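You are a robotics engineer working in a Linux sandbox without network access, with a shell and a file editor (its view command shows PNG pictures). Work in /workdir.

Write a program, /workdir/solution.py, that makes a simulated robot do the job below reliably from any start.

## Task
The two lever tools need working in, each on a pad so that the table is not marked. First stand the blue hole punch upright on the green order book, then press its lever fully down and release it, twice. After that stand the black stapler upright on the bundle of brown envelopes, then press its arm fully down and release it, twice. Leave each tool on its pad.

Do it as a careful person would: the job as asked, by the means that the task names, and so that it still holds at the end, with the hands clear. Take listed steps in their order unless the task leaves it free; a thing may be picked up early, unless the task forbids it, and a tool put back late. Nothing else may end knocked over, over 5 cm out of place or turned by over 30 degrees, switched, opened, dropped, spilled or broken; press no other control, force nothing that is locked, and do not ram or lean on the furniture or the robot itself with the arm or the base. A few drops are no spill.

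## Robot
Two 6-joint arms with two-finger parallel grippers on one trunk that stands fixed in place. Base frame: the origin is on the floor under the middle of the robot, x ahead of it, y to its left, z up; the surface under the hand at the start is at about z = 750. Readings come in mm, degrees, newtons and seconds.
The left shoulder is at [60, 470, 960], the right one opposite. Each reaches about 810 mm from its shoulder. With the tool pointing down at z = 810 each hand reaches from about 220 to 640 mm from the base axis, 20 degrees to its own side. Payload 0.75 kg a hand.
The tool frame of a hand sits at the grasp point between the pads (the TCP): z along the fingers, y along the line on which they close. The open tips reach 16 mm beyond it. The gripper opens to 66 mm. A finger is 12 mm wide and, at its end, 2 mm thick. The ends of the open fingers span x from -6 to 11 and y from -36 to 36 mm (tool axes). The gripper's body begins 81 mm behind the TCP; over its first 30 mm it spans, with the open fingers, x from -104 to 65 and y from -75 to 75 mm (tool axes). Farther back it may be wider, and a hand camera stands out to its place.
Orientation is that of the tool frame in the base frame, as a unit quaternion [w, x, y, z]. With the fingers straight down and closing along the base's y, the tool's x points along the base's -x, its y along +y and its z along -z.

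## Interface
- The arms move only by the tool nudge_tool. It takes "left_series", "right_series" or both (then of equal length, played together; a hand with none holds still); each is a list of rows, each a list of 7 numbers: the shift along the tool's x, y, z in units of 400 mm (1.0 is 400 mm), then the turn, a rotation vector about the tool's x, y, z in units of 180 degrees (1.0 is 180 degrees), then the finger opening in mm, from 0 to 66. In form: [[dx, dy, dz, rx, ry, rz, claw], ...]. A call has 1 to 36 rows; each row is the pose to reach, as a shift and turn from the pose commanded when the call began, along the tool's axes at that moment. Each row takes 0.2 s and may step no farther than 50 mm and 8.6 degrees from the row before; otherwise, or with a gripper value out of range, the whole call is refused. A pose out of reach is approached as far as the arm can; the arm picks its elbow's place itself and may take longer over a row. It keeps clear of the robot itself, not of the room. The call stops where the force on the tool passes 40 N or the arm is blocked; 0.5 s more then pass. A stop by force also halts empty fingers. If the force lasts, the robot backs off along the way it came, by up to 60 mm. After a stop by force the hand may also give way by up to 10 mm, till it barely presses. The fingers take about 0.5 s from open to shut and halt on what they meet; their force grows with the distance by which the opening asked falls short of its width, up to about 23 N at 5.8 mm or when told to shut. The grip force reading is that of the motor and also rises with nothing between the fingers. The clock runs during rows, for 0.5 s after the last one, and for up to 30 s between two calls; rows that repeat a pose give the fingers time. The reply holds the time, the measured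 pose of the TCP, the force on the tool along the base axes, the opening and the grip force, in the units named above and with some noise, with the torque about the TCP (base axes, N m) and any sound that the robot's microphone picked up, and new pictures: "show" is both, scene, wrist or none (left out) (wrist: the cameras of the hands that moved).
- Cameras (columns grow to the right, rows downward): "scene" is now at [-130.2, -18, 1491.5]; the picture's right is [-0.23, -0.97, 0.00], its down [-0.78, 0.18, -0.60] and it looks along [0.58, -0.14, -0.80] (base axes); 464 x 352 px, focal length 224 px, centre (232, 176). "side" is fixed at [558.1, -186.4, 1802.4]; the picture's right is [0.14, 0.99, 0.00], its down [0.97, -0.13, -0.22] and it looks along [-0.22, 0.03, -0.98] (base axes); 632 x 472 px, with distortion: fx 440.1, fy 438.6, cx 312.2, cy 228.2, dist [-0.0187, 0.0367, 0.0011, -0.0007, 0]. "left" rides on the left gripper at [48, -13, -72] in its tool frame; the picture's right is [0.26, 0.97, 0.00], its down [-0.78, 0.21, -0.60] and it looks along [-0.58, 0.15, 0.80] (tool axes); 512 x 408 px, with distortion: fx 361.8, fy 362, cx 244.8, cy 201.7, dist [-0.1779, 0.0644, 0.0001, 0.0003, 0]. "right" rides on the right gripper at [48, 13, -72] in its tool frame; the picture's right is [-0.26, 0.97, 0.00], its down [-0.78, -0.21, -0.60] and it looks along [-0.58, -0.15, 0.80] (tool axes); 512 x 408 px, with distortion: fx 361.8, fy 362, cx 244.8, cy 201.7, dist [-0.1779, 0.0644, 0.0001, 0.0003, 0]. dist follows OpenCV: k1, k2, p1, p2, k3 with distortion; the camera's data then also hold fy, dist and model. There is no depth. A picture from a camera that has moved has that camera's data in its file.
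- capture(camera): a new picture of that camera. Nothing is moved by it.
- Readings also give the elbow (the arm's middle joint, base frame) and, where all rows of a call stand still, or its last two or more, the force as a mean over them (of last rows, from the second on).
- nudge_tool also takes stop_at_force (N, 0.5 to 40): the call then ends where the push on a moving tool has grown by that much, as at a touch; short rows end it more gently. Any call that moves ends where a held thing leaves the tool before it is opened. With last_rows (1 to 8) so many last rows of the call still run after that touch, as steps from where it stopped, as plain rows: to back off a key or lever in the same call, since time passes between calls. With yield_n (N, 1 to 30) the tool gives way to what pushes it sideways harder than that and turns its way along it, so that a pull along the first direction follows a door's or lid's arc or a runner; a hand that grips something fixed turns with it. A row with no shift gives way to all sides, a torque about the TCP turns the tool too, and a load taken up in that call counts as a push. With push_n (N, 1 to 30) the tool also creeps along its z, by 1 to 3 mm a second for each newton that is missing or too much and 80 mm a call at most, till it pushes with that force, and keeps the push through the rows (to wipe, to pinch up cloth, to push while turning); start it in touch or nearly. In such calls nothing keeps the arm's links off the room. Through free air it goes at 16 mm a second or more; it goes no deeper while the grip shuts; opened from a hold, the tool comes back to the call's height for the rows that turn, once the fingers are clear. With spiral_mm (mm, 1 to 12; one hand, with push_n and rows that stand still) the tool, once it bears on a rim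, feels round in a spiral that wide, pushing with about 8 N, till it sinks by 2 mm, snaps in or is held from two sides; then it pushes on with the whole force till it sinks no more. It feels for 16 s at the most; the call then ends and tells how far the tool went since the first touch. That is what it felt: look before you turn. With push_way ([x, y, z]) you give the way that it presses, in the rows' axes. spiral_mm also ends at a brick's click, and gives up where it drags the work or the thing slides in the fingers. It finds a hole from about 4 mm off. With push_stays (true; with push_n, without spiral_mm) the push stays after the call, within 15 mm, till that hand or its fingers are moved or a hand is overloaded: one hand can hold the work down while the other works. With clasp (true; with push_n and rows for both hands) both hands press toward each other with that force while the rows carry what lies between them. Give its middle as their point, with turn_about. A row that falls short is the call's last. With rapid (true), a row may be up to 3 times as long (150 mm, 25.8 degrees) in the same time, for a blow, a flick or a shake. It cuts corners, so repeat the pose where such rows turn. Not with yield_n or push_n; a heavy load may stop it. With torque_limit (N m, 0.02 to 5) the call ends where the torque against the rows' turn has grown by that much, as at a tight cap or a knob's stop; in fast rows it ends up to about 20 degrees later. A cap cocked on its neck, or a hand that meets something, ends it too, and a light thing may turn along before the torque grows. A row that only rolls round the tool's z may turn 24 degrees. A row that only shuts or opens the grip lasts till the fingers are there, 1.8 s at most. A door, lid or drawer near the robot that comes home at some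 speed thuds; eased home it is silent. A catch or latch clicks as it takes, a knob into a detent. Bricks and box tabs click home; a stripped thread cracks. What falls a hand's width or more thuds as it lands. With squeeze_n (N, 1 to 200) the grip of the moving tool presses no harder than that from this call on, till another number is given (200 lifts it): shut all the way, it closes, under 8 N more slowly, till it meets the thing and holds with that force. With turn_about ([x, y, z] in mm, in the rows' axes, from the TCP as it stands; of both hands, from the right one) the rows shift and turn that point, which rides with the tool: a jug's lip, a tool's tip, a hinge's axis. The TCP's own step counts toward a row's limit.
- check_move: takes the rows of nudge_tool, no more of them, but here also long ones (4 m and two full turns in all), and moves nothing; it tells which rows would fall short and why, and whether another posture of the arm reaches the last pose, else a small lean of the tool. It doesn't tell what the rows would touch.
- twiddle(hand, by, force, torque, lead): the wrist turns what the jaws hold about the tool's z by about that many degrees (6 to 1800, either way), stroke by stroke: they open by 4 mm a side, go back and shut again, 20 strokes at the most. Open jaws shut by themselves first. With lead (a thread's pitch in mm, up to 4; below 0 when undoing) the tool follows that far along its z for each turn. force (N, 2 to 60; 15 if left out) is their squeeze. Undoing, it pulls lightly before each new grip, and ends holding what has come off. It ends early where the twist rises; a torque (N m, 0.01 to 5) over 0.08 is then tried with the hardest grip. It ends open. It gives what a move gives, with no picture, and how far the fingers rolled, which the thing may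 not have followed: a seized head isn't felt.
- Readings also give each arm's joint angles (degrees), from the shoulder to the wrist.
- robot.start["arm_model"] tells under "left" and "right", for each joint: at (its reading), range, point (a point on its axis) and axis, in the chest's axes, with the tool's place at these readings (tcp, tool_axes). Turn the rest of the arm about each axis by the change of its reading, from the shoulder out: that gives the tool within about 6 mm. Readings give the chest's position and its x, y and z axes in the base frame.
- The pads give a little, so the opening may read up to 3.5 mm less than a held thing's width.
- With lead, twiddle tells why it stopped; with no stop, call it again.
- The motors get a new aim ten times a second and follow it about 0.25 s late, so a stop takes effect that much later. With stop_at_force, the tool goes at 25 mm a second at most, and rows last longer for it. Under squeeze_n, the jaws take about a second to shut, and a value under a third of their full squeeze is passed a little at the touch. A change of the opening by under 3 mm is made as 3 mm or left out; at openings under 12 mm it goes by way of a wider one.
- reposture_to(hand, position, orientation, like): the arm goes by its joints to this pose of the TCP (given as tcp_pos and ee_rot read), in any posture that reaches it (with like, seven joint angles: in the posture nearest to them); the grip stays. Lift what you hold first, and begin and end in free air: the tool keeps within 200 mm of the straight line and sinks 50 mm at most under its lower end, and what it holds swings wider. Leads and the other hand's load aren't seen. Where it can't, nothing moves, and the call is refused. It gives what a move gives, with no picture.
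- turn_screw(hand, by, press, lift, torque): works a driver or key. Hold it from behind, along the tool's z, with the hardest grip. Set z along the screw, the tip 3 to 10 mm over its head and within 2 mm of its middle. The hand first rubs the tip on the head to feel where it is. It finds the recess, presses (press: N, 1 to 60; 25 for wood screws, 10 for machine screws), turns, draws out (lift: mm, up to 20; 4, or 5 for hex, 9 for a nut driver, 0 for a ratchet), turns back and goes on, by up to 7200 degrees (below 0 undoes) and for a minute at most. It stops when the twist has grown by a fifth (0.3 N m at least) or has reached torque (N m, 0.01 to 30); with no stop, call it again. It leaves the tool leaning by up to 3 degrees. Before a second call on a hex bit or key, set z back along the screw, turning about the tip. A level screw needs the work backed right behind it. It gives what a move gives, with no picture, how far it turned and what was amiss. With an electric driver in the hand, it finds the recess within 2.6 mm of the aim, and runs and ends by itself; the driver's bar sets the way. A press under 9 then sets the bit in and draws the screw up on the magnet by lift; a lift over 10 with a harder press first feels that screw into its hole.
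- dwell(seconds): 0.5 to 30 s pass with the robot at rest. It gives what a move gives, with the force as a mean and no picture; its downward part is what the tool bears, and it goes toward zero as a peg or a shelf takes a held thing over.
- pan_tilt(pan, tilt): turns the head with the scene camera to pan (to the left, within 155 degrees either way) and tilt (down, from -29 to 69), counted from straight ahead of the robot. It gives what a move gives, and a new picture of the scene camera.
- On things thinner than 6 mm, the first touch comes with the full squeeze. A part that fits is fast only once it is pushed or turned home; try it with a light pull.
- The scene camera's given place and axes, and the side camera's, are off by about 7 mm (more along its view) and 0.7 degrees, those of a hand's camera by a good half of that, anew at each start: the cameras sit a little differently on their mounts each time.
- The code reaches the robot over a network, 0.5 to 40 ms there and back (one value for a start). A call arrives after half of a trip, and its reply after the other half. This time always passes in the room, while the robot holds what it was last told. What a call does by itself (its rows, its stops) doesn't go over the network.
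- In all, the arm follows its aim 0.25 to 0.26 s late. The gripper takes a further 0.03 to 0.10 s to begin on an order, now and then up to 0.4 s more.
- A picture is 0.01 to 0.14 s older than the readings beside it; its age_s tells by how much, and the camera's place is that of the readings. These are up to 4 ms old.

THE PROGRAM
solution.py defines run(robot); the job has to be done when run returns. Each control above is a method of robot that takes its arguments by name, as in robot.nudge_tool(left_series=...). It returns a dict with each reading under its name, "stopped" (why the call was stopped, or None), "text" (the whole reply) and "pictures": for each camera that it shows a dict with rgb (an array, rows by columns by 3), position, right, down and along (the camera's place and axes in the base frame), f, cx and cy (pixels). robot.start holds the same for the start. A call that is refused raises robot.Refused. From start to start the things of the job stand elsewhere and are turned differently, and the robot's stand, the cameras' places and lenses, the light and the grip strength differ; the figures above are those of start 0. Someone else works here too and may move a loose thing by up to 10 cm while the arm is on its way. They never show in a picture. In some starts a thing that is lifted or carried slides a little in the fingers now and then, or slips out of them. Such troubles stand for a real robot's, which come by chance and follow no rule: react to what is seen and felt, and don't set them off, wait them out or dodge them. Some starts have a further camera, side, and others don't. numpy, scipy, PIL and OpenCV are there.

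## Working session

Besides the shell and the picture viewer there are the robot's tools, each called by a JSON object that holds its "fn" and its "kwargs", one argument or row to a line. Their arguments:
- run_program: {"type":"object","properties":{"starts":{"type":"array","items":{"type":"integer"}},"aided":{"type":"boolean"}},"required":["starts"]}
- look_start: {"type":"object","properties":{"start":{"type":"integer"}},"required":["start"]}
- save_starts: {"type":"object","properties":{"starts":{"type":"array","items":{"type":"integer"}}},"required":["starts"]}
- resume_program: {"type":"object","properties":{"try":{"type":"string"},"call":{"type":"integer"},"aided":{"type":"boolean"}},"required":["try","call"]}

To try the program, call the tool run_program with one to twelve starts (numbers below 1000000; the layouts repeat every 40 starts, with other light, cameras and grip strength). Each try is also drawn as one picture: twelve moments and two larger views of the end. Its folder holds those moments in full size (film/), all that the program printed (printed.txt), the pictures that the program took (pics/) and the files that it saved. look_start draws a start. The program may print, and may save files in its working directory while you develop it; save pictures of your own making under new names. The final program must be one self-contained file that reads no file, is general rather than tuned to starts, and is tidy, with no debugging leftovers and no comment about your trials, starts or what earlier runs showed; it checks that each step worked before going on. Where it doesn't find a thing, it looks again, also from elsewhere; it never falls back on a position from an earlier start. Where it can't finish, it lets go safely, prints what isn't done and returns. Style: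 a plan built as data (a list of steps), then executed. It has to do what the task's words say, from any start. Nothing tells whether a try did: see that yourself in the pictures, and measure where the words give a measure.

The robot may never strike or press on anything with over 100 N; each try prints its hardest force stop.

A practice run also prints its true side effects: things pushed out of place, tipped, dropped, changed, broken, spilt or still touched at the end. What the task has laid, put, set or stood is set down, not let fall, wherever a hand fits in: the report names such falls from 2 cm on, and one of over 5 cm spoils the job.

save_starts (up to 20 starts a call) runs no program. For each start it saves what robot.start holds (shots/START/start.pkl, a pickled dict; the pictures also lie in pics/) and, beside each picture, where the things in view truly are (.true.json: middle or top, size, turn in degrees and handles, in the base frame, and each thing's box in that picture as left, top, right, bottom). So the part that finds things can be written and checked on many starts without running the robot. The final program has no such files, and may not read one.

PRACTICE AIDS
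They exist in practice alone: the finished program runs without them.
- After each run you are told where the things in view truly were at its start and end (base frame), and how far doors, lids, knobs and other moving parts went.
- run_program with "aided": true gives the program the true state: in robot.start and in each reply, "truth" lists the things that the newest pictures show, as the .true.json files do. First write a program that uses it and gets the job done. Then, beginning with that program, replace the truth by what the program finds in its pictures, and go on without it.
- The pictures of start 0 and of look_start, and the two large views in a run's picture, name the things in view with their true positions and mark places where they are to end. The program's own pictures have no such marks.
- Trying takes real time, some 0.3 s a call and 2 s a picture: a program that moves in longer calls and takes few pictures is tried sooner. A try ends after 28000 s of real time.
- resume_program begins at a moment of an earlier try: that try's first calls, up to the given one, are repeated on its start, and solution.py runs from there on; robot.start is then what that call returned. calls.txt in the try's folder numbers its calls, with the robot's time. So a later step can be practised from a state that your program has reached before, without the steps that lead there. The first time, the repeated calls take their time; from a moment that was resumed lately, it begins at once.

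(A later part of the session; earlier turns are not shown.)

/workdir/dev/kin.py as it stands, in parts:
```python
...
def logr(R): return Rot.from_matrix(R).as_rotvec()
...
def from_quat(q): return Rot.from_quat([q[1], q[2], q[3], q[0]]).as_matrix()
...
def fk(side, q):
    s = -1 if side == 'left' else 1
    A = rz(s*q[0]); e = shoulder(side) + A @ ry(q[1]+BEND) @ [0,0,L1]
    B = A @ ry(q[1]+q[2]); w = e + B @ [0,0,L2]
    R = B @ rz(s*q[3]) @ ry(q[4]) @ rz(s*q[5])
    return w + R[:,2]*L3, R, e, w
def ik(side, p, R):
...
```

View /workdir/dev/m1.png

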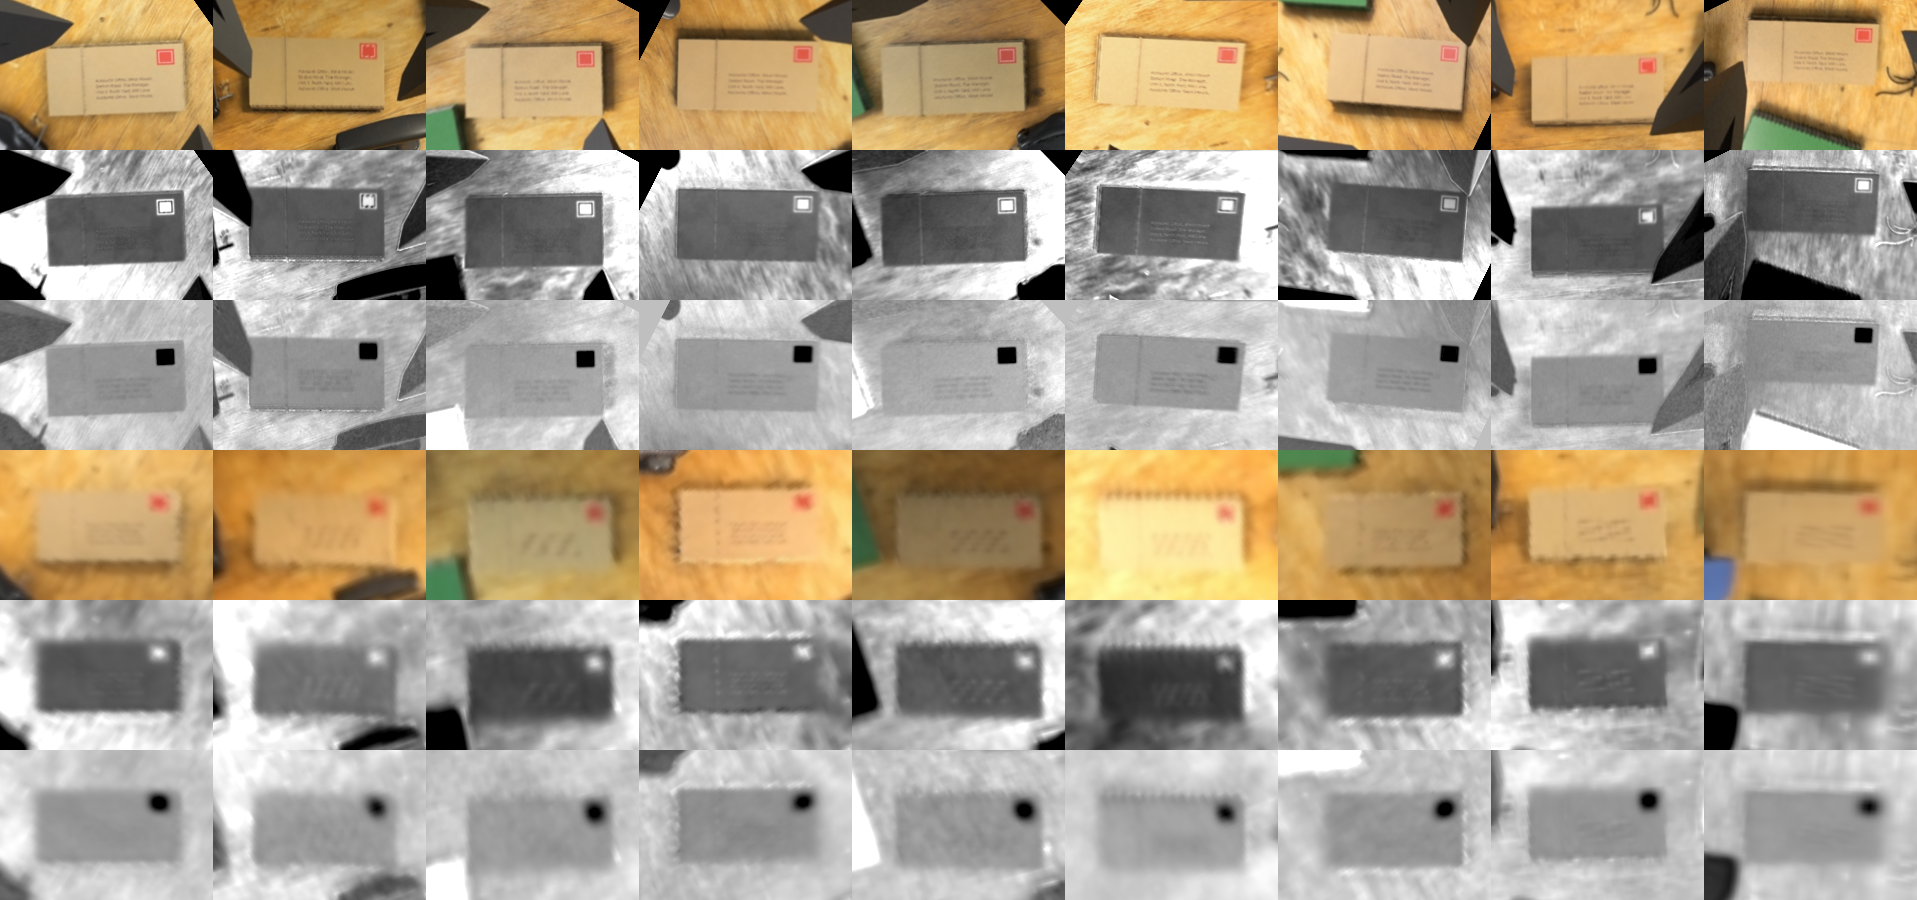

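View /workdir/dev/m2.png

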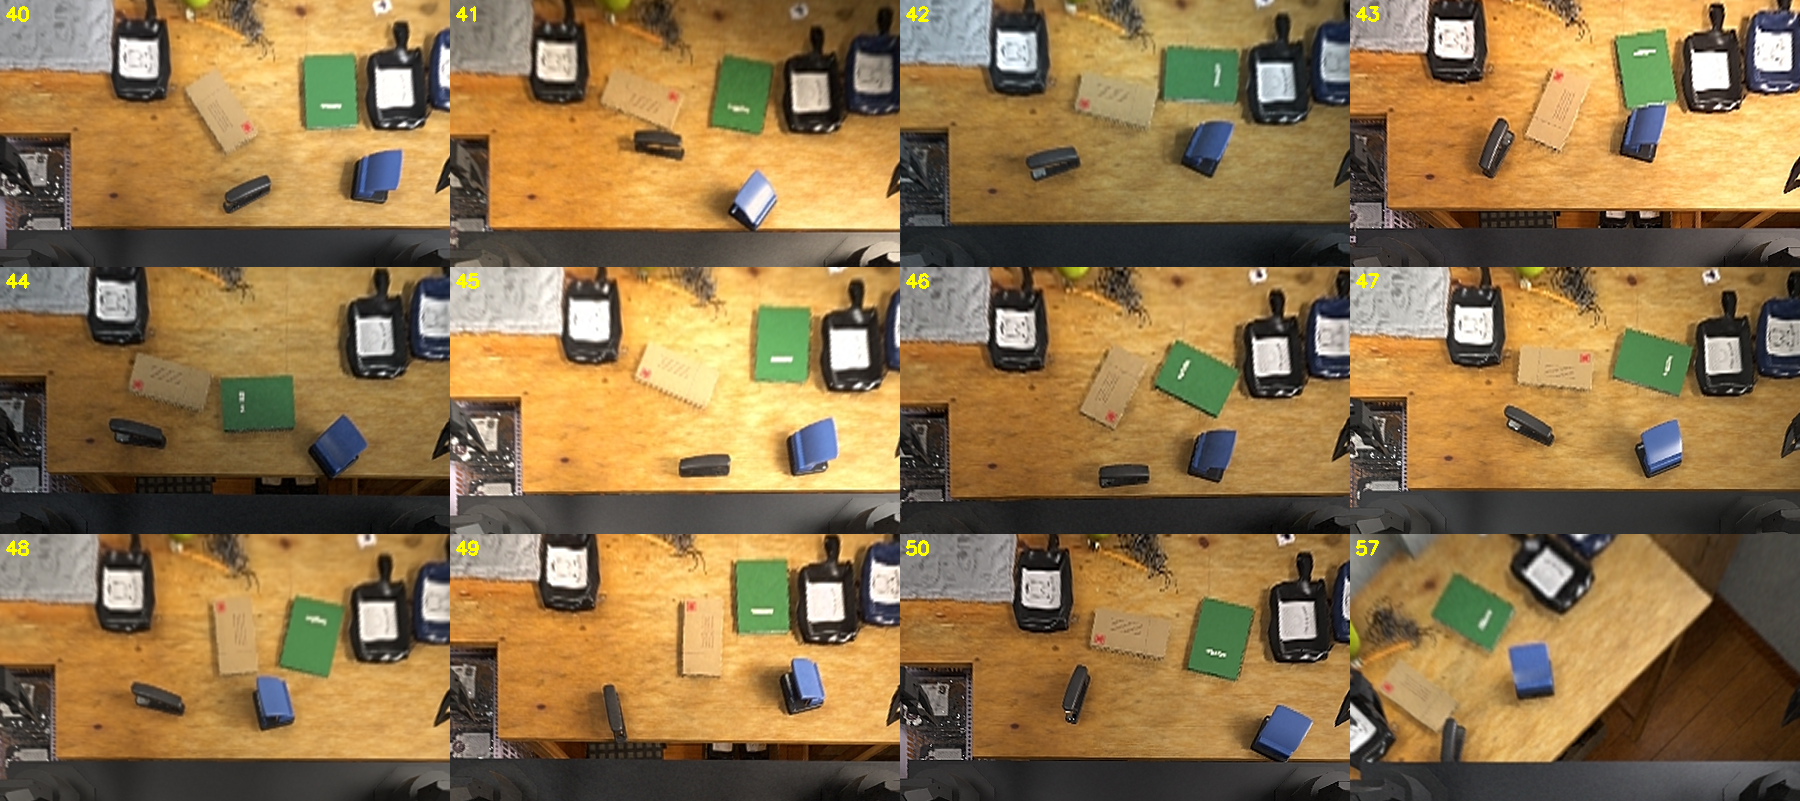

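```bash
cd /workdir/dev; cat > stiff.py <<'E'
import pickle,sys
from kin import *
np.set_printoptions(suppress=True,linewidth=200,precision=2)
def jac(side,q):
    p,R,_,_=fk(side,q); J=[]
    for i in range(6):
        q2=q.copy(); q2[i]+=.01; p2,R2,_,_=fk(side,q2); J.append(np.r_[(p2-p)/1000,logr(R2@R.T)]/math.radians(.01))
    return np.array(J).T
D=[];T=[]
for f in ['003_start2','004_start3','005_start3']:
    try: L=pickle.load(open(f'../runs/{f}/log.pkl','rb'))
    except Exception as e: print(e); continue
    for tag,r in L:
        s=r.get('side')
        if not s or 'clock' not in r or r['stopped'] or 'cmd' not in r: continue
        q=np.delete(r[s+'_joint angles'],2); so=ik(s,*r['cmd'][s])
        if not so or abs(q[4])<20: continue
        qc=min(so,key=lambda a:abs(a-q).sum()); qm=min(ik(s,np.array(r[s+'_tcp_pos']),from_quat(r[s+'_ee_rot'])) or [q],key=lambda a:abs(a-q).sum())
        if abs(qc-qm).max()>8: continue
        D.append(np.radians(qm-qc)); T.append(jac(s,q).T@np.r_[r[s+'_force'],r[s+'_ft_torque']])
D=np.array(D);T=np.array(T); print(len(D))
for i in range(6):
    A=np.c_[D[:,i],np.ones(len(D))]; c=np.linalg.lstsq(A,T[:,i],rcond=None)[0]; print(i,c,np.std(T[:,i]-A@c),np.percentile(T[:,i],[5,25,50,75,95]),np.degrees(np.percentile(D[:,i],[5,25,50,75,95])))
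E
python stiff.py; cat ../runs/005_start3/printed.txt | cut -c1-210 | sed -n 1,110p
```

```text
95
0 [39.   -0.09] 0.7818789550331373 [-1.49 -0.61 -0.04  0.28  1.22] [-0.36 -0.19 -0.03  0.09  0.3 ]
1 [181.22  -2.78] 1.6681299876094988 [-7.42 -2.47 -0.62  2.09  5.92] [-0.95 -0.03  0.39  1.52  2.94]
2 [262.83  -1.49] 1.7113806381037442 [-4.34 -2.26 -0.33  1.86  3.14] [-0.53  0.01  0.26  0.56  1.  ]
3 [24.16 -0.03] 0.5525769401173076 [-1.02 -0.5  -0.04  0.27  0.86] [-0.7  -0.34 -0.11  0.09  0.6 ]
4 [65.27 -0.06] 1.4175788113858028 [-3.03 -0.76 -0.03  0.69  2.26] [-0.55 -0.26  0.01  0.25  0.67]
5 [3.75 0.01] 0.0684816721772013 [-0.08 -0.02  0.02  0.06  0.16] [-0.4  -0.06  0.1   0.36  0.98]
[1.8] jump p [291.9, 469.2, 1045.7] e [ 1.9 -0.8 -4.3] F [11.2, -0.1, 7.3] w 66.0 g 0.1 dq [ 0.1  1.4 -0.3  0.1  0.3  0. ] 
[3.7] jump p [291.7, -468.3, 1044.9] e [ 1.7  1.7 -5.1] F [11.7, 0.5, 6.2] w 66.0 g 0.0 dq [ 0.4  1.5 -0.3  0.   0.3  0.3] 
   TRUE hole punch [473.0, -166.0, 769.0] {'yaw': -14.0, 'tilt': 0, 'foot_top_z': [750.0, 788.0]}
PITCH 90
    settled [-1.1 -1.3 -0.5] [-0.2  0.3 -0.1]
0 tip [-1.1 -1.  10.6] e [-1.1 -1.  -1.4] F [2.3, -0.3, 6.2] lever -0.0 [473.0, -166.0, 769.0] 0  []
1 tip [-1.9 -1.5  2.1] e [-1.9 -1.5 -1.9] F [2.4, 1.0, 5.5] lever -0.0 [473.0, -166.0, 769.0] 0  []
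2 tip [-0.3 -1.  -2.1] e [-0.3 -1.   1.9] F [2.9, 0.9, 9.2] lever 2.4 [473.0, -166.0, 769.0] 0  []
3 tip [-0.6 -2.1 -7.2] e [-0.6 -2.1  4.8] F [1.4, -0.7, 11.5] lever 6.3 [473.0, -165.0, 769.0] 0  []
4 tip [ -0.1  -2.9 -14. ] e [-0.1 -2.9  6. ] F [0.6, -0.9, 13.9] lever 11.1 [474.0, -165.0, 769.0] 0  []
5 tip [ -0.2  -4.1 -20.4] e [-0.2 -4.1  7.6] F [-1.9, -2.7, 19.1] lever 16.0 [474.0, -164.0, 769.0] 0  ['heard: thud']
6 tip [  0.2  -4.1 -20.7] e [ 0.2 -4.1 15.3] F [-3.4, -5.1, 31.2] lever 16.0 [474.0, -164.0, 769.0] 0  []
7 tip [  1.8  -2.8 -18.4] e [0. 0. 0.] F [0.6, -0.7, 4.2] lever 14.6 [474.0, -163.0, 769.0] 0 stopped in row 2 (right hand): the force []
   TRUE hole punch [474.0, -163.0, 769.0] {'yaw': -14.0, 'tilt': 0, 'foot_top_z': [750.0, 788.0]}
PITCH 50
    settled [-0.5  0.2 -2.2] [-0.3 -0.1  0.3]
0 tip [ 1.3  1.1 13.3] e [-3.  -2.8 -2.4] F [-2.7, -2.0, 6.6] lever -0.0 [474.0, -163.0, 769.0] 0  []
1 tip [2.6 2.1 7.1] e [-1.7 -1.8 -0.6] F [0.6, 1.4, 6.8] lever -0.0 [474.0, -163.0, 769.0] 0  []
2 tip [3.8 3.4 0.2] e [-0.5 -0.5  0.5] F [-0.8, 0.4, 9.0] lever 1.3 [474.0, -163.0, 769.0] 0  []
3 tip [ 5.5  4.1 -4.2] e [1.2 0.2 4.1] F [0.5, -0.4, 10.9] lever 4.5 [474.0, -163.0, 769.0] 0  []
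4 tip [ 6.6  5.  -8.9] e [2.3 1.1 7.4] F [0.6, -0.5, 11.9] lever 7.9 [474.0, -163.0, 769.0] 0  []
5 tip [  7.6   5.5 -13.8] e [ 3.3  1.6 10.5] F [-1.8, -2.9, 15.0] lever 12.1 [474.0, -163.0, 769.0] 0  []
6 tip [  8.2   5.4 -18.5] e [ 3.9  1.5 13.8] F [-6.1, -6.2, 21.7] lever 16.0 [474.0, -163.0, 769.0] 0  ['heard: thud']
7 tip [ 10.4   7.1 -18.7] e [ 6.1  3.2 21.6] F [-13.6, -10.9, 29.3] lever 16.0 [474.0, -163.0, 769.0] 0  []
8 tip [ 15.7  10.6 -18.8] e [11.4  6.7 29.5] F [-9.3, -4.8, 30.6] lever 16.0 [475.0, -163.0, 769.0] 0  []
9 tip [ 18.7  13.1 -19. ] e [14.4  9.2 37.3] F [-10.2, -6.8, 35.0] lever 16.0 [475.0, -163.0, 769.0] 0  []
10 tip [ 23.7  16.7 -12.4] e [0. 0. 0.] F [-0.8, 0.3, 3.6] lever 8.0 [475.0, -163.0, 769.0] 0 stopped in row 2 (right hand): the force []
   TRUE stapler [430.0, 253.0, 766.0] {'yaw': 152.0, 'tilt': 0, 'foot_top_z': [750.0, 782.0]}
PITCH 90
    settled [ 1.   1.1 -1.3] [0.2 0.3 0.2]
0 tip [ 1.3  1.2 10.2] e [ 1.3  1.2 -1.8] F [4.2, -2.7, 5.7] lever -0.0 [430.0, 253.0, 766.0] 0  []
1 tip [1.3 1.  3.3] e [ 1.3  1.  -0.7] F [4.2, -0.6, 5.7] lever -0.0 [430.0, 253.0, 766.0] 0  []
2 tip [ 2.2  0.3 -1.8] e [2.2 0.3 2.2] F [5.8, -2.4, 9.0] lever 2.9 [430.0, 253.0, 766.0] 0  []
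3 tip [ 3.5 -0.3 -7.9] e [ 3.5 -0.3  4.1] F [7.3, -3.1, 9.5] lever 6.7 [430.0, 253.0, 766.0] 0  []
4 tip [  4.3  -0.4 -11.8] e [ 4.3 -0.4  8.2] F [5.0, -0.6, 14.8] lever 9.0 [430.0, 253.0, 766.0] 0  ['heard: thud']
5 tip [  4.7  -0.4 -12.1] e [ 4.7 -0.4 15.9] F [1.5, 0.0, 29.4] lever 9.0 [430.0, 253.0, 766.0] 0  []
6 tip [  5.6  -2.2 -11.2] e [0. 0. 0.] F [-4.9, 1.7, 0.3] lever 8.7 [430.0, 253.0, 766.0] 0 stopped in row 2 (left hand): the force  []
   TRUE stapler [430.0, 253.0, 766.0] {'yaw': 152.0, 'tilt': 0, 'foot_top_z': [750.0, 782.0]}
PITCH 50
    settled [-1.1  0.6 -4.2] [ 0.3  0.3 -0.4]
0 tip [ 0.1 -0.8 17.3] e [-0.6  1.9 -2.4] F [4.7, -2.7, 6.6] lever -0.0 [430.0, 253.0, 766.0] 0  []
1 tip [ 0.7 -1.1  9.5] e [-0.   1.6 -2.2] F [3.6, -1.2, 7.1] lever 0.0 [430.0, 253.0, 766.0] 0  []
2 tip [ 1.7 -1.8  4.2] e [1.  0.9 0.5] F [-0.3, 0.9, 8.3] lever 3.2 [430.0, 253.0, 766.0] 0  []
3 tip [ 2.4 -2.2 -1.9] e [1.7 0.5 2.4] F [1.8, -0.3, 9.2] lever 6.9 [430.0, 253.0, 766.0] 0  []
4 tip [ 3.8 -2.9 -5.7] e [ 3.1 -0.2  6.6] F [2.4, 0.0, 11.3] lever 9.0 [430.0, 253.0, 766.0] 0  ['heard: thud']
5 tip [ 6.4 -4.3 -6.5] e [ 5.7 -1.6 13.8] F [-3.1, 2.7, 18.3] lever 9.0 [430.0, 253.0, 766.0] 0  []
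6 tip [ 9.7 -6.4 -7.3] e [ 9.  -3.7 21. ] F [-5.5, 5.5, 23.8] lever 9.0 [430.0, 253.0, 766.0] 0  []
7 tip [12.8 -8.4 -8.3] e [12.1 -5.7 28. ] F [-6.1, 4.3, 28.8] lever 9.0 [430.0, 253.0, 766.0] 0  []
8 tip [16.3 -9.9 -9. ] e [15.6 -7.2 35.3] F [-6.5, 5.7, 34.8] lever 9.0 [430.0, 253.0, 766.0] 0  []
9 tip [ 20.4 -11.8  -9.7] e [0. 0. 0.] F [0.3, -0.2, 1.0] lever 9.0 [430.0, 253.0, 766.0] 0 stopped in row 2 (left hand): the force  []
clock: 66.6
left_tcp_pos: [476.5, 227.4, 808.6]
left_ee_rot: [0.388, 0.238, 0.884, -0.107]
left_force: [0.3, -0.2, 1.0]
left_ft_torque: [0.15, 0.28, 0.07]
left_gripper_width: 0.0
left_grasp_force: 0.1
left_joint angles: [30.2, 26.0, 0.0, 124.1, -0.7, -17.5, 0.8]
left_elbow: [219.8, 377.0, 1203.1]
right_tcp_pos: [290.4, -470.4, 1043.7]
right_ee_rot: [-0.012, 0.0, 1.0, 0.0]
right_force: [-1.6, -0.1, -0.5]
right_ft_torque: [0.05, -0.06, -0.02]
right_gripper_width: 0.0
right_grasp_force: 0.1
right_joint angles: [-0.1, -23.3, 0.0, 116.3, 0.0, 88.5, -0.2]
right_elbow: [-4.1, -470.1, 1259.1]
left joints allow a turn about the tool's z of: [170.0, -170.0]
chest position: [-0.1, -0.1, 959.9]
chest axes: [[1.0, 0.0, 0.0001], [0.0, 1.0, 0.0], [-0.0001, 0.0, 1.0]]
head pan, tilt: [-9.7, 43.0]
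stops so far: 4, the hardest at 47 N
stopped in row 2 (left hand): the force on the tool passed its limit at 40 N (the readings are from after the stop); the commanded pose is now the measured one
```

```bash
cd /workdir/dev; ls ../runs/005_start3 ../runs/004_start3; cat >> stiff.py <<'E'
print()
L=pickle.load(open('../runs/005_start3/log.pkl','rb')); prev=None
for tag,r in L:
    s=r.get('side')
    if not s or 'clock' not in r or r['stopped'] or 'cmd' not in r: prev=None; continue
    q=np.delete(r[s+'_joint angles'],2); so=ik(s,*r['cmd'][s])
    if not so: continue
    qc=min(so,key=lambda a:abs(a-q).sum()); qm=min(ik(s,np.array(r[s+'_tcp_pos']),from_quat(r[s+'_ee_rot'])) or [q],key=lambda a:abs(a-q).sum())
    if r[s+'_force'][2]>8: print(tag,qm.round(),'dq',(qm-qc),'tau',jac(s,q).T@np.r_[r[s+'_force'],r[s+'_ft_torque']],r[s+'_ft_torque'])
E
python stiff.py | tail -45; sed -n 1,60p ../runs/004_start3/printed.txt | cut -c1-200
```

```text
../runs/004_start3:
calls.txt
film
film.png
log.pkl
pics
printed.txt
solution.py

../runs/005_start3:
calls.txt
film
film.png
log.pkl
pics
printed.txt
solution.py
95
0 [39.   -0.09] 0.7818789550331373 [-1.49 -0.61 -0.04  0.28  1.22] [-0.36 -0.19 -0.03  0.09  0.3 ]
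1 [181.22  -2.78] 1.6681299876094988 [-7.42 -2.47 -0.62  2.09  5.92] [-0.95 -0.03  0.39  1.52  2.94]
2 [262.83  -1.49] 1.7113806381037442 [-4.34 -2.26 -0.33  1.86  3.14] [-0.53  0.01  0.26  0.56  1.  ]
3 [24.16 -0.03] 0.5525769401173076 [-1.02 -0.5  -0.04  0.27  0.86] [-0.7  -0.34 -0.11  0.09  0.6 ]
4 [65.27 -0.06] 1.4175788113858028 [-3.03 -0.76 -0.03  0.69  2.26] [-0.55 -0.26  0.01  0.25  0.67]
5 [3.75 0.01] 0.0684816721772013 [-0.08 -0.02  0.02  0.06  0.16] [-0.4  -0.06  0.1   0.36  0.98]

move [34. 34. 83. -0. 62.  0.] dq [-0.03 -0.29  0.13 -0.12  0.2   0.12] tau [-0.44 -4.29 -2.91 -0.09 -0.05  0.03] [-0.24, 0.47, -0.03]
move [33. 34. 84. -0. 61.  0.] dq [-0.11 -0.78  0.4  -0.16  0.31  0.06] tau [-0.64 -5.07 -2.71 -0.21  0.44 -0.02] [-0.29, 0.52, 0.02]
move [33. 35. 84. -0. 61. -0.] dq [-0.22 -0.91  0.38 -0.16  0.46 -0.05] tau [-0.55 -6.07 -2.99 -0.18  0.65  0.03] [-0.35, 0.55, -0.03]
move [33. 36. 84. -0. 60.  0.] dq [-0.27 -1.04  0.27 -0.34  0.98  0.11] tau [-0.62 -8.09 -3.17 -0.19  1.32  0.03] [-0.36, 0.59, -0.03]
move [33. 36. 85. -0. 60.  0.] dq [-0.27 -1.91  0.18 -0.42  1.72  0.15] tau [ -1.17 -13.22  -5.06  -0.41   2.17   0.  ] [-0.54, 0.88, -0.01]
move [ 34.  21. 120.   2.  -3.  -2.] dq [-0.   -0.17  0.14  1.1   0.05 -1.35] tau [ 0.34 -3.86 -2.28  0.05 -0.69  0.05] [-0.21, 0.38, -0.04]
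move [ 34.  22. 120.  -0.  -4.   0.] dq [-0.09 -0.49 -0.05 -0.75  0.13  0.66] tau [-0.22 -4.96 -3.19 -0.07 -1.13 -0.08] [-0.21, 0.27, 0.08]
move [ 34.  23. 120.   1.  -6.  -2.] dq [ 0.   -0.82 -0.01  1.28 -0.19 -1.15] tau [-0.3  -5.4  -3.42 -0.07 -1.23 -0.08] [-0.27, 0.3, 0.06]
move [ 34.  24. 120.   0.  -7.  -0.] dq [-0.07 -1.18 -0.09 -0.14 -0.01  0.09] tau [-0.64 -6.52 -3.1  -0.04 -1.23 -0.08] [-0.24, 0.25, 0.05]
move [ 34.  25. 120.   0.  -8.  -1.] dq [-0.1  -1.68 -0.09  0.27  0.37 -0.25] tau [-0.83 -8.92 -2.92  0.   -1.27 -0.05] [-0.27, 0.34, 0.03]
move [ 34.  25. 120.  -0.  -9.  -0.] dq [-0.11 -2.56 -0.03 -0.24  0.11  0.25] tau [ -0.72 -11.45  -1.86   0.03  -1.14  -0.02] [-0.24, 0.33, 0.01]
move [ 34.  26. 120.   0. -11.  -1.] dq [-0.08 -2.99 -0.47  0.29 -0.66 -0.33] tau [  0.53 -13.38  -5.18   0.04  -2.59   0.09] [-0.12, 0.3, -0.06]
move [ 34.  27. 120.   0. -13.  -0.] dq [-0.06 -3.73 -0.57 -0.06 -0.98 -0.1 ] tau [ -0.09 -15.39  -5.86   0.12  -3.05   0.12] [-0.13, 0.31, -0.1]
move [30. 33. 89.  0. 58. -0.] dq [-0.19 -0.08 -0.35  0.06  0.18 -0.01] tau [-0.41 -4.69 -4.1  -0.07 -0.82  0.02] [0.15, 0.4, 0.02]
move [30. 34. 89. -0. 57.  0.] dq [-0.15 -0.3  -0.36 -0.08 -0.03  0.1 ] tau [-0.48 -5.21 -4.84 -0.09 -1.16  0.02] [0.15, 0.41, 0.02]
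move [30. 34. 89. -0. 56.  0.] dq [-0.18 -0.69 -0.57 -0.12  0.46  0.1 ] tau [-0.98 -7.13 -4.88 -0.21 -0.4   0.04] [0.18, 0.55, 0.04]
move [30. 34. 89. -0. 56.  0.] dq [-0.18 -1.61 -0.63 -0.19  1.21  0.14] tau [ -0.41 -13.11  -6.95   0.01   0.65   0.05] [0.39, 0.94, 0.05]
move [ 30.  20. 125.  -2.  -7.   2.] dq [-0.25 -0.05 -0.13 -1.88  0.24  1.73] tau [-0.25 -3.33 -1.82 -0.03 -0.58 -0.04] [0.22, 0.33, -0.04]
move [ 30.  21. 125.  -1.  -8.   1.] dq [-0.21 -0.27 -0.22 -1.02  0.41  0.96] tau [-0.25 -4.08 -3.   -0.02 -1.05 -0.04] [0.21, 0.36, -0.05]
move [ 30.  22. 125.  -0.  -9.   0.] dq [-0.17 -0.77 -0.21 -0.02  0.28  0.18] tau [-0.52 -5.15 -3.77 -0.   -1.42 -0.04] [0.21, 0.33, -0.04]
move [ 30.  23. 125.   0. -11.  -0.] dq [-0.14 -1.56 -0.1   0.44 -0.29 -0.3 ] tau [-0.43 -7.57 -3.4   0.14 -1.53  0.12] [0.1, 0.37, 0.07]
move [ 30.  24. 125.  -0. -13.   0.] dq [-0.16 -2.28 -0.32 -0.02 -0.4   0.19] tau [-0.93 -9.71 -3.65  0.08 -1.86 -0.01] [0.2, 0.3, 0.0]
move [ 30.  24. 125.  -0. -14.   0.] dq [-0.12 -3.   -0.47  0.22 -0.54  0.  ] tau [ -0.35 -12.22  -5.23   0.1   -2.7    0.07] [0.12, 0.29, 0.05]
move [ 30.  25. 124.  -1. -16.   1.] dq [-0.25 -3.74 -0.58 -0.47 -0.76  0.6 ] tau [ -0.9  -15.01  -6.6    0.21  -3.49   0.1 ] [0.16, 0.32, 0.12]
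[1.7] jump p [292.2, 468.8, 1045.7] e [ 2.2 -1.2 -4.3] F [11.3, -0.2, 7.3] w 66.0 g 0.1 dq [ 0.2  1.4 -0.4  0.1  0.2  0. ] 
[3.4] jump p [300.6, -328.9, 992.8] e [ 0.6  1.1 -7.2] F [11.1, 6.9, 3.4] w 66.0 g 0.0 dq [ 0.1  1.8 -0.4  0.1  0.4  0.1] 
   TRUE hole punch [473.0, -166.0, 769.0] {'yaw': -14.0, 'tilt': 0, 'foot_top_z': [750.0, 788.0]}
PITCH 18 [array([ 13.72472909,  40.0190932 , 114.12647583, 107.37417184,  61.89855106, -64.04864877]), array([ 13.72472909,  40.0190932 , 114.12647583, -72.62582816, -61.89855106, 115.95135123])]
[9.5] jump p [449.4, -251.9, 917.8] e [-1.8  1.5 -0.2] F [-0.3, 1.7, 5.4] w 66.0 g 0.1 dq [ 0.3 -0.  -0.3 -0.9  0.   0.7] 
[10.8] move p [446.8, -254.2, 834.8] e [-4.4 -0.8 -3.2] F [-9.6, -0.1, 7.7] w 50.0 g 0.0 dq [-0.   0.1  0.5 -0.6 -0.2  0.2] 
[11.8] settle p [451.5, -254.1, 837.4] e [-4.1 -1.5 -3.9] F [-7.9, -1.0, 7.7] w 50.0 g 0.0 dq [-0.1  0.   0.7 -0.2 -0.5  0.2] 
    settled [ 0.3 -0.7 -0.6] [-0.   0.2 -0.3]
[13.5] move p [466.2, -198.4, 820.2] e [-3.2 -1.2 -2.5] F [-9.8, -4.2, 7.2] w 50.0 g 0.1 dq [-0.1  0.   0.6 -0.2 -0.1 -0. ] 
    settled [ 1.2 -0.4  0.7] [ 0.1 -0.2 -0.2]
   TRUE hole punch [473.0, -166.0, 769.0] {'yaw': -14.0, 'tilt': 0, 'foot_top_z': [750.0, 788.0]}
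[15.1] close p [466.8, -197.4, 821.0] e [-2.6 -0.2 -1.7] F [-10.3, -4.6, 8.8] w 9.6 g 33.2 dq [0.  0.1 0.4 0.  0.1 0.6] 
   TRUE hole punch [473.0, -166.0, 769.0] {'yaw': -14.0, 'tilt': 0, 'foot_top_z': [750.0, 788.0]}
   TRUE hole punch lever [471.0, -176.0, 808.0] {'now': -0.0, 'handles': [[464.0, -202.0, 822.0]]}
[16.7] lift p [462.8, -198.7, 828.0] e [ -6.6  -1.5 -24.7] F [11.1, 2.5, -17.7] w 9.0 g 33.5 dq [ 0.   3.1 -0.1 -0.3 -0.1 -0. ] 
   TRUE hole punch [469.0, -170.0, 774.0] {'yaw': -14.0, 'tilt': 4, 'foot_top_z': [752.0, 797.0]}
[18.2] lift p [463.1, -198.2, 857.7] e [ -6.3  -1.  -25. ] F [11.3, 3.7, -16.6] w 9.0 g 32.3 dq [ 0.   3.1  0.  -0.4  0.1 -0.1] 
   TRUE hole punch [469.0, -169.0, 804.0] {'yaw': -14.0, 'tilt': 4, 'foot_top_z': [782.0, 827.0]}
[19.8] lift p [465.1, -198.2, 887.2] e [ -4.3  -1.  -25.5] F [11.7, 3.1, -16.6] w 9.0 g 33.0 dq [ 0.   3.1  0.1 -0.2 -0.1 -0.3] 
   TRUE hole punch [472.0, -169.0, 834.0] {'yaw': -14.0, 'tilt': 3, 'foot_top_z': [812.0, 857.0]}
   TRUE hole punch [471.0, -170.0, 835.0] {'yaw': -14.0, 'tilt': 4, 'foot_top_z': [812.0, 858.0]}
[26.9] lower p [466.3, -198.4, 876.1] e [-3.1 -1.2 -6.6] F [0.5, 1.1, 3.1] w 9.0 g 32.8 dq [ 0.   0.4  0.3 -0.6 -0.5  0.1] 
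   TRUE hole punch [474.0, -170.0, 823.0] {'yaw': -14.0, 'tilt': 4, 'foot_top_z': [799.0, 847.0]}
[28.5] lower p [464.4, -199.1, 842.8] e [-5.  -1.9 -9.9] F [-10.9, -2.5, 5.0] w 9.0 g 33.3 dq [ 0.   0.7  0.6 -0.5 -0.7  0.2] 
   TRUE hole punch [472.0, -171.0, 789.0] {'yaw': -14.0, 'tilt': 4, 'foot_top_z': [765.0, 813.0]}
[30.1] lower p [468.8, -200.1, 823.0] e [-0.6 -2.9  0.3] F [-11.6, -6.7, 15.3] w 9.0 g 33.3 dq [-0.4 -0.1  0.4  0.1  0.3  1. ] 
   TRUE hole punch [474.0, -169.0, 770.0] {'yaw': -12.0, 'tilt': 2, 'foot_top_z': [750.0, 791.0]}
[32.5] open p [468.9, -200.2, 822.7] e [-0.5 -3.  -0. ] F [-0.7, -1.2, 0.2] w 25.2 g 0.0 dq [-0.4  0.   0.4  0.1  0.3  1.2] 
[34.0] open p [468.8, -200.2, 822.6] e [-0.6 -3.  -0.1] F [0.1, 0.0, 0.0] w 55.2 g 0.2 dq [-0.4  0.   0.4  0.   0.3  1.2] 
[35.3] move p [446.4, -262.5, 826.3] e [ -6.9  -0.7 -18.1] F [10.4, 2.7, -12.6] w 55.2 g 0.0 dq [ 0.1  2.3  0.4  0.2 -0.4 -0.1] 
[36.7] move p [449.9, -261.6, 909.3] e [ -3.4   0.2 -15.1] F [11.4, 0.6, -9.1] w 55.2 g 0.0 dq [ 0.   2.1  0.2 -0.1  0.   0. ] 
   TRUE hole punch [474.0, -170.0, 769.0] {'yaw': -11.0, 'tilt': 0, 'foot_top_z': [750.0, 788.0]}
PITCH 35 [array([ 15.86919481,  33.49448318, 110.61292251,  87.15231565,  47.02240845, -44.37180799]), array([ 15.86919481,  33.49448318, 110.61292251, -92.84768435, -47.02240845, 135.62819201])]
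[37.9] jump p [453.8, -253.1, 914.3] e [ -4.5  -2.5 -19.6] F [1.2, -1.3, -8.9] w 55.2 g 0.0 dq [-0.3  2.5  0.4 -0.   0.6 -0.2] 
[39.2] move p [456.6, -252.1, 852.8] e [-1.7 -1.5 -1.1] F [0.9, -0.1, 7.1] w 50.0 g 0.1 dq [-0.2  0.1 -0.1 -0.8  0.4  0.2] 
[40.1] settle p [458.6, -251.7, 850.9] e [-1.5 -2.5 -4.1] F [1.8, -1.9, 3.4] w 50.0 g 0.1 dq [-0.3  0.5  0.  -0.6  0.1  0.1] 
[41.1] settle p [458.1, -250.3, 851.1] e [-1.7 -2.2 -6.9] F [3.8, -0.6, 0.4] w 50.0 g 0.1 dq [-0.2  0.8  0.2 -0.1 -0.3 -0.3] 
[42.0] settle p [455.9, -250.5, 850.3] e [ -4.1  -2.  -10.6] F [-4.6, -1.0, -1.2] w 50.0 g 0.1 dq [-0.1  1.1  0.3 -0.4 -0.3  0.3] 
[42.9] settle p [456.3, -250.3, 850.7] e [ -6.1  -1.7 -13.8] F [-2.9, -1.0, -3.8] w 50.0 g 0.1 dq [ 0.   1.4  0.4 -0.8 -0.3  0.9] 
    settled [-2.   0.3 -3.2] [-0.2  0.7 -0. ]
[44.5] move p [468.0, -202.9, 825.1] e [-3.8 -2.5 -5. ] F [-9.7, -4.3, 7.3] w 50.0 g 0.0 dq [-0.2  0.3  0.5 -0.3  0.1  0.3] 
[45.4] settle p [468.1, -201.8, 820.4] e [-3.4 -2.  -4.1] F [-11.9, -4.9, 6.4] w 50.0 g 0.1 dq [-0.1  0.2  0.5 -0.2 -0.1  0. ] 
    settled [0.4 0.6 0.9] [ 0.  -0.3  0.1]
   TRUE hole punch [474.0, -170.0, 769.0] {'yaw': -11.0, 'tilt': 0, 'foot_top_z': [750.0, 788.0]}
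[47.0] close p [469.9, -199.6, 822.9] e [-1.6  0.2 -1.6] F [-6.9, -2.3, 8.1] w 14.4 g 33.0 dq [-0.   0.3  0.2  0.5  0.4  1. ] 
   TRUE hole punch [474.0, -169.0, 770.0] {'yaw': -11.0, 'tilt': 1, 'foot_top_z': [750.0, 790.0]}
   TRUE hole punch lever [473.0, -178.0, 809.0] {'now': -0.0, 'handles': [[468.0, -204.0, 824.0]]}
[48.6] lift p [467.3, -200.0, 836.1] e [ -4.2  -0.2 -18.4] F [5.6, 3.3, -8.3] w 10.8 g 33.2 dq [ 0.1  2.5 -0.1  0.5  0.1  0.4] 
   TRUE hole punch [471.0, -177.0, 778.0] {'yaw': -11.0, 'tilt': 11, 'foot_top_z': [750.0, 807.0]}
[50.1] lift p [464.9, -202.1, 857.1] e [ -6.6  -2.3 -27.4] F [12.0, 3.9, -15.0] w 9.0 g 32.6 dq [ 0.1  3.   0.4 -0.3 -0.5 -0.3] 
   TRUE hole punch [467.0, -187.0, 796.0] {'yaw': -10.0, 'tilt': 21, 'foot_top_z': [760.0, 833.0]}
[51.7] lift p [463.1, -202.5, 884.1] e [ -8.4  -2.7 -30.4] F [0.5, 1.3, -15.0] w 9.0 g 33.4 dq [ 0.1  3.   1.1 -0.2 -0.4 -0.3] 
   TRUE hole punch [465.0, -187.0, 824.0] {'yaw': -10.0, 'tilt': 21, 'foot_top_z': [787.0, 861.0]}
   TRUE hole punch [466.0, -187.0, 826.0] {'yaw': -10.0, 'tilt': 21, 'foot_top_z': [790.0, 863.0]}
[58.9] lower p [469.2, -200.5, 878.8] e [-2.3 -0.7 -5.7] F [2.0, 1.3, 2.8] w 9.0 g 32.5 dq [-0.   0.6 -0.1 -0.9  0.2  0.3] 
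   TRUE hole punch [473.0, -185.0, 819.0] {'yaw': -10.0, 'tilt': 20, 'foot_top_z': [781.0, 856.0]}
[60.4] lower p [468.7, -200.7, 848.8] e [-2.8 -0.9 -5.7] F [-0.5, -0.4, 2.4] w 9.0 g 33.2 dq [-0.   0.7 -0.1 -0.9  0.2  0.4] 
   TRUE hole punch [472.0, -185.0, 788.0] {'yaw': -10.0, 'tilt': 20, 'foot_top_z': [750.0, 825.0]}
[62.0] lower p [477.1, -202.7, 842.5] e [ 5.6 -2.9 18. ] F [-15.3, -11.7, 27.5] w 9.2 g 33.3 dq [-0.8 -2.   0.1 -0.   0.8  0.8] 
   TRUE hole punch [478.0, -184.0, 783.0] {'yaw': -6.0, 'tilt': 17, 'foot_top_z': [750.0, 816.0]}
```

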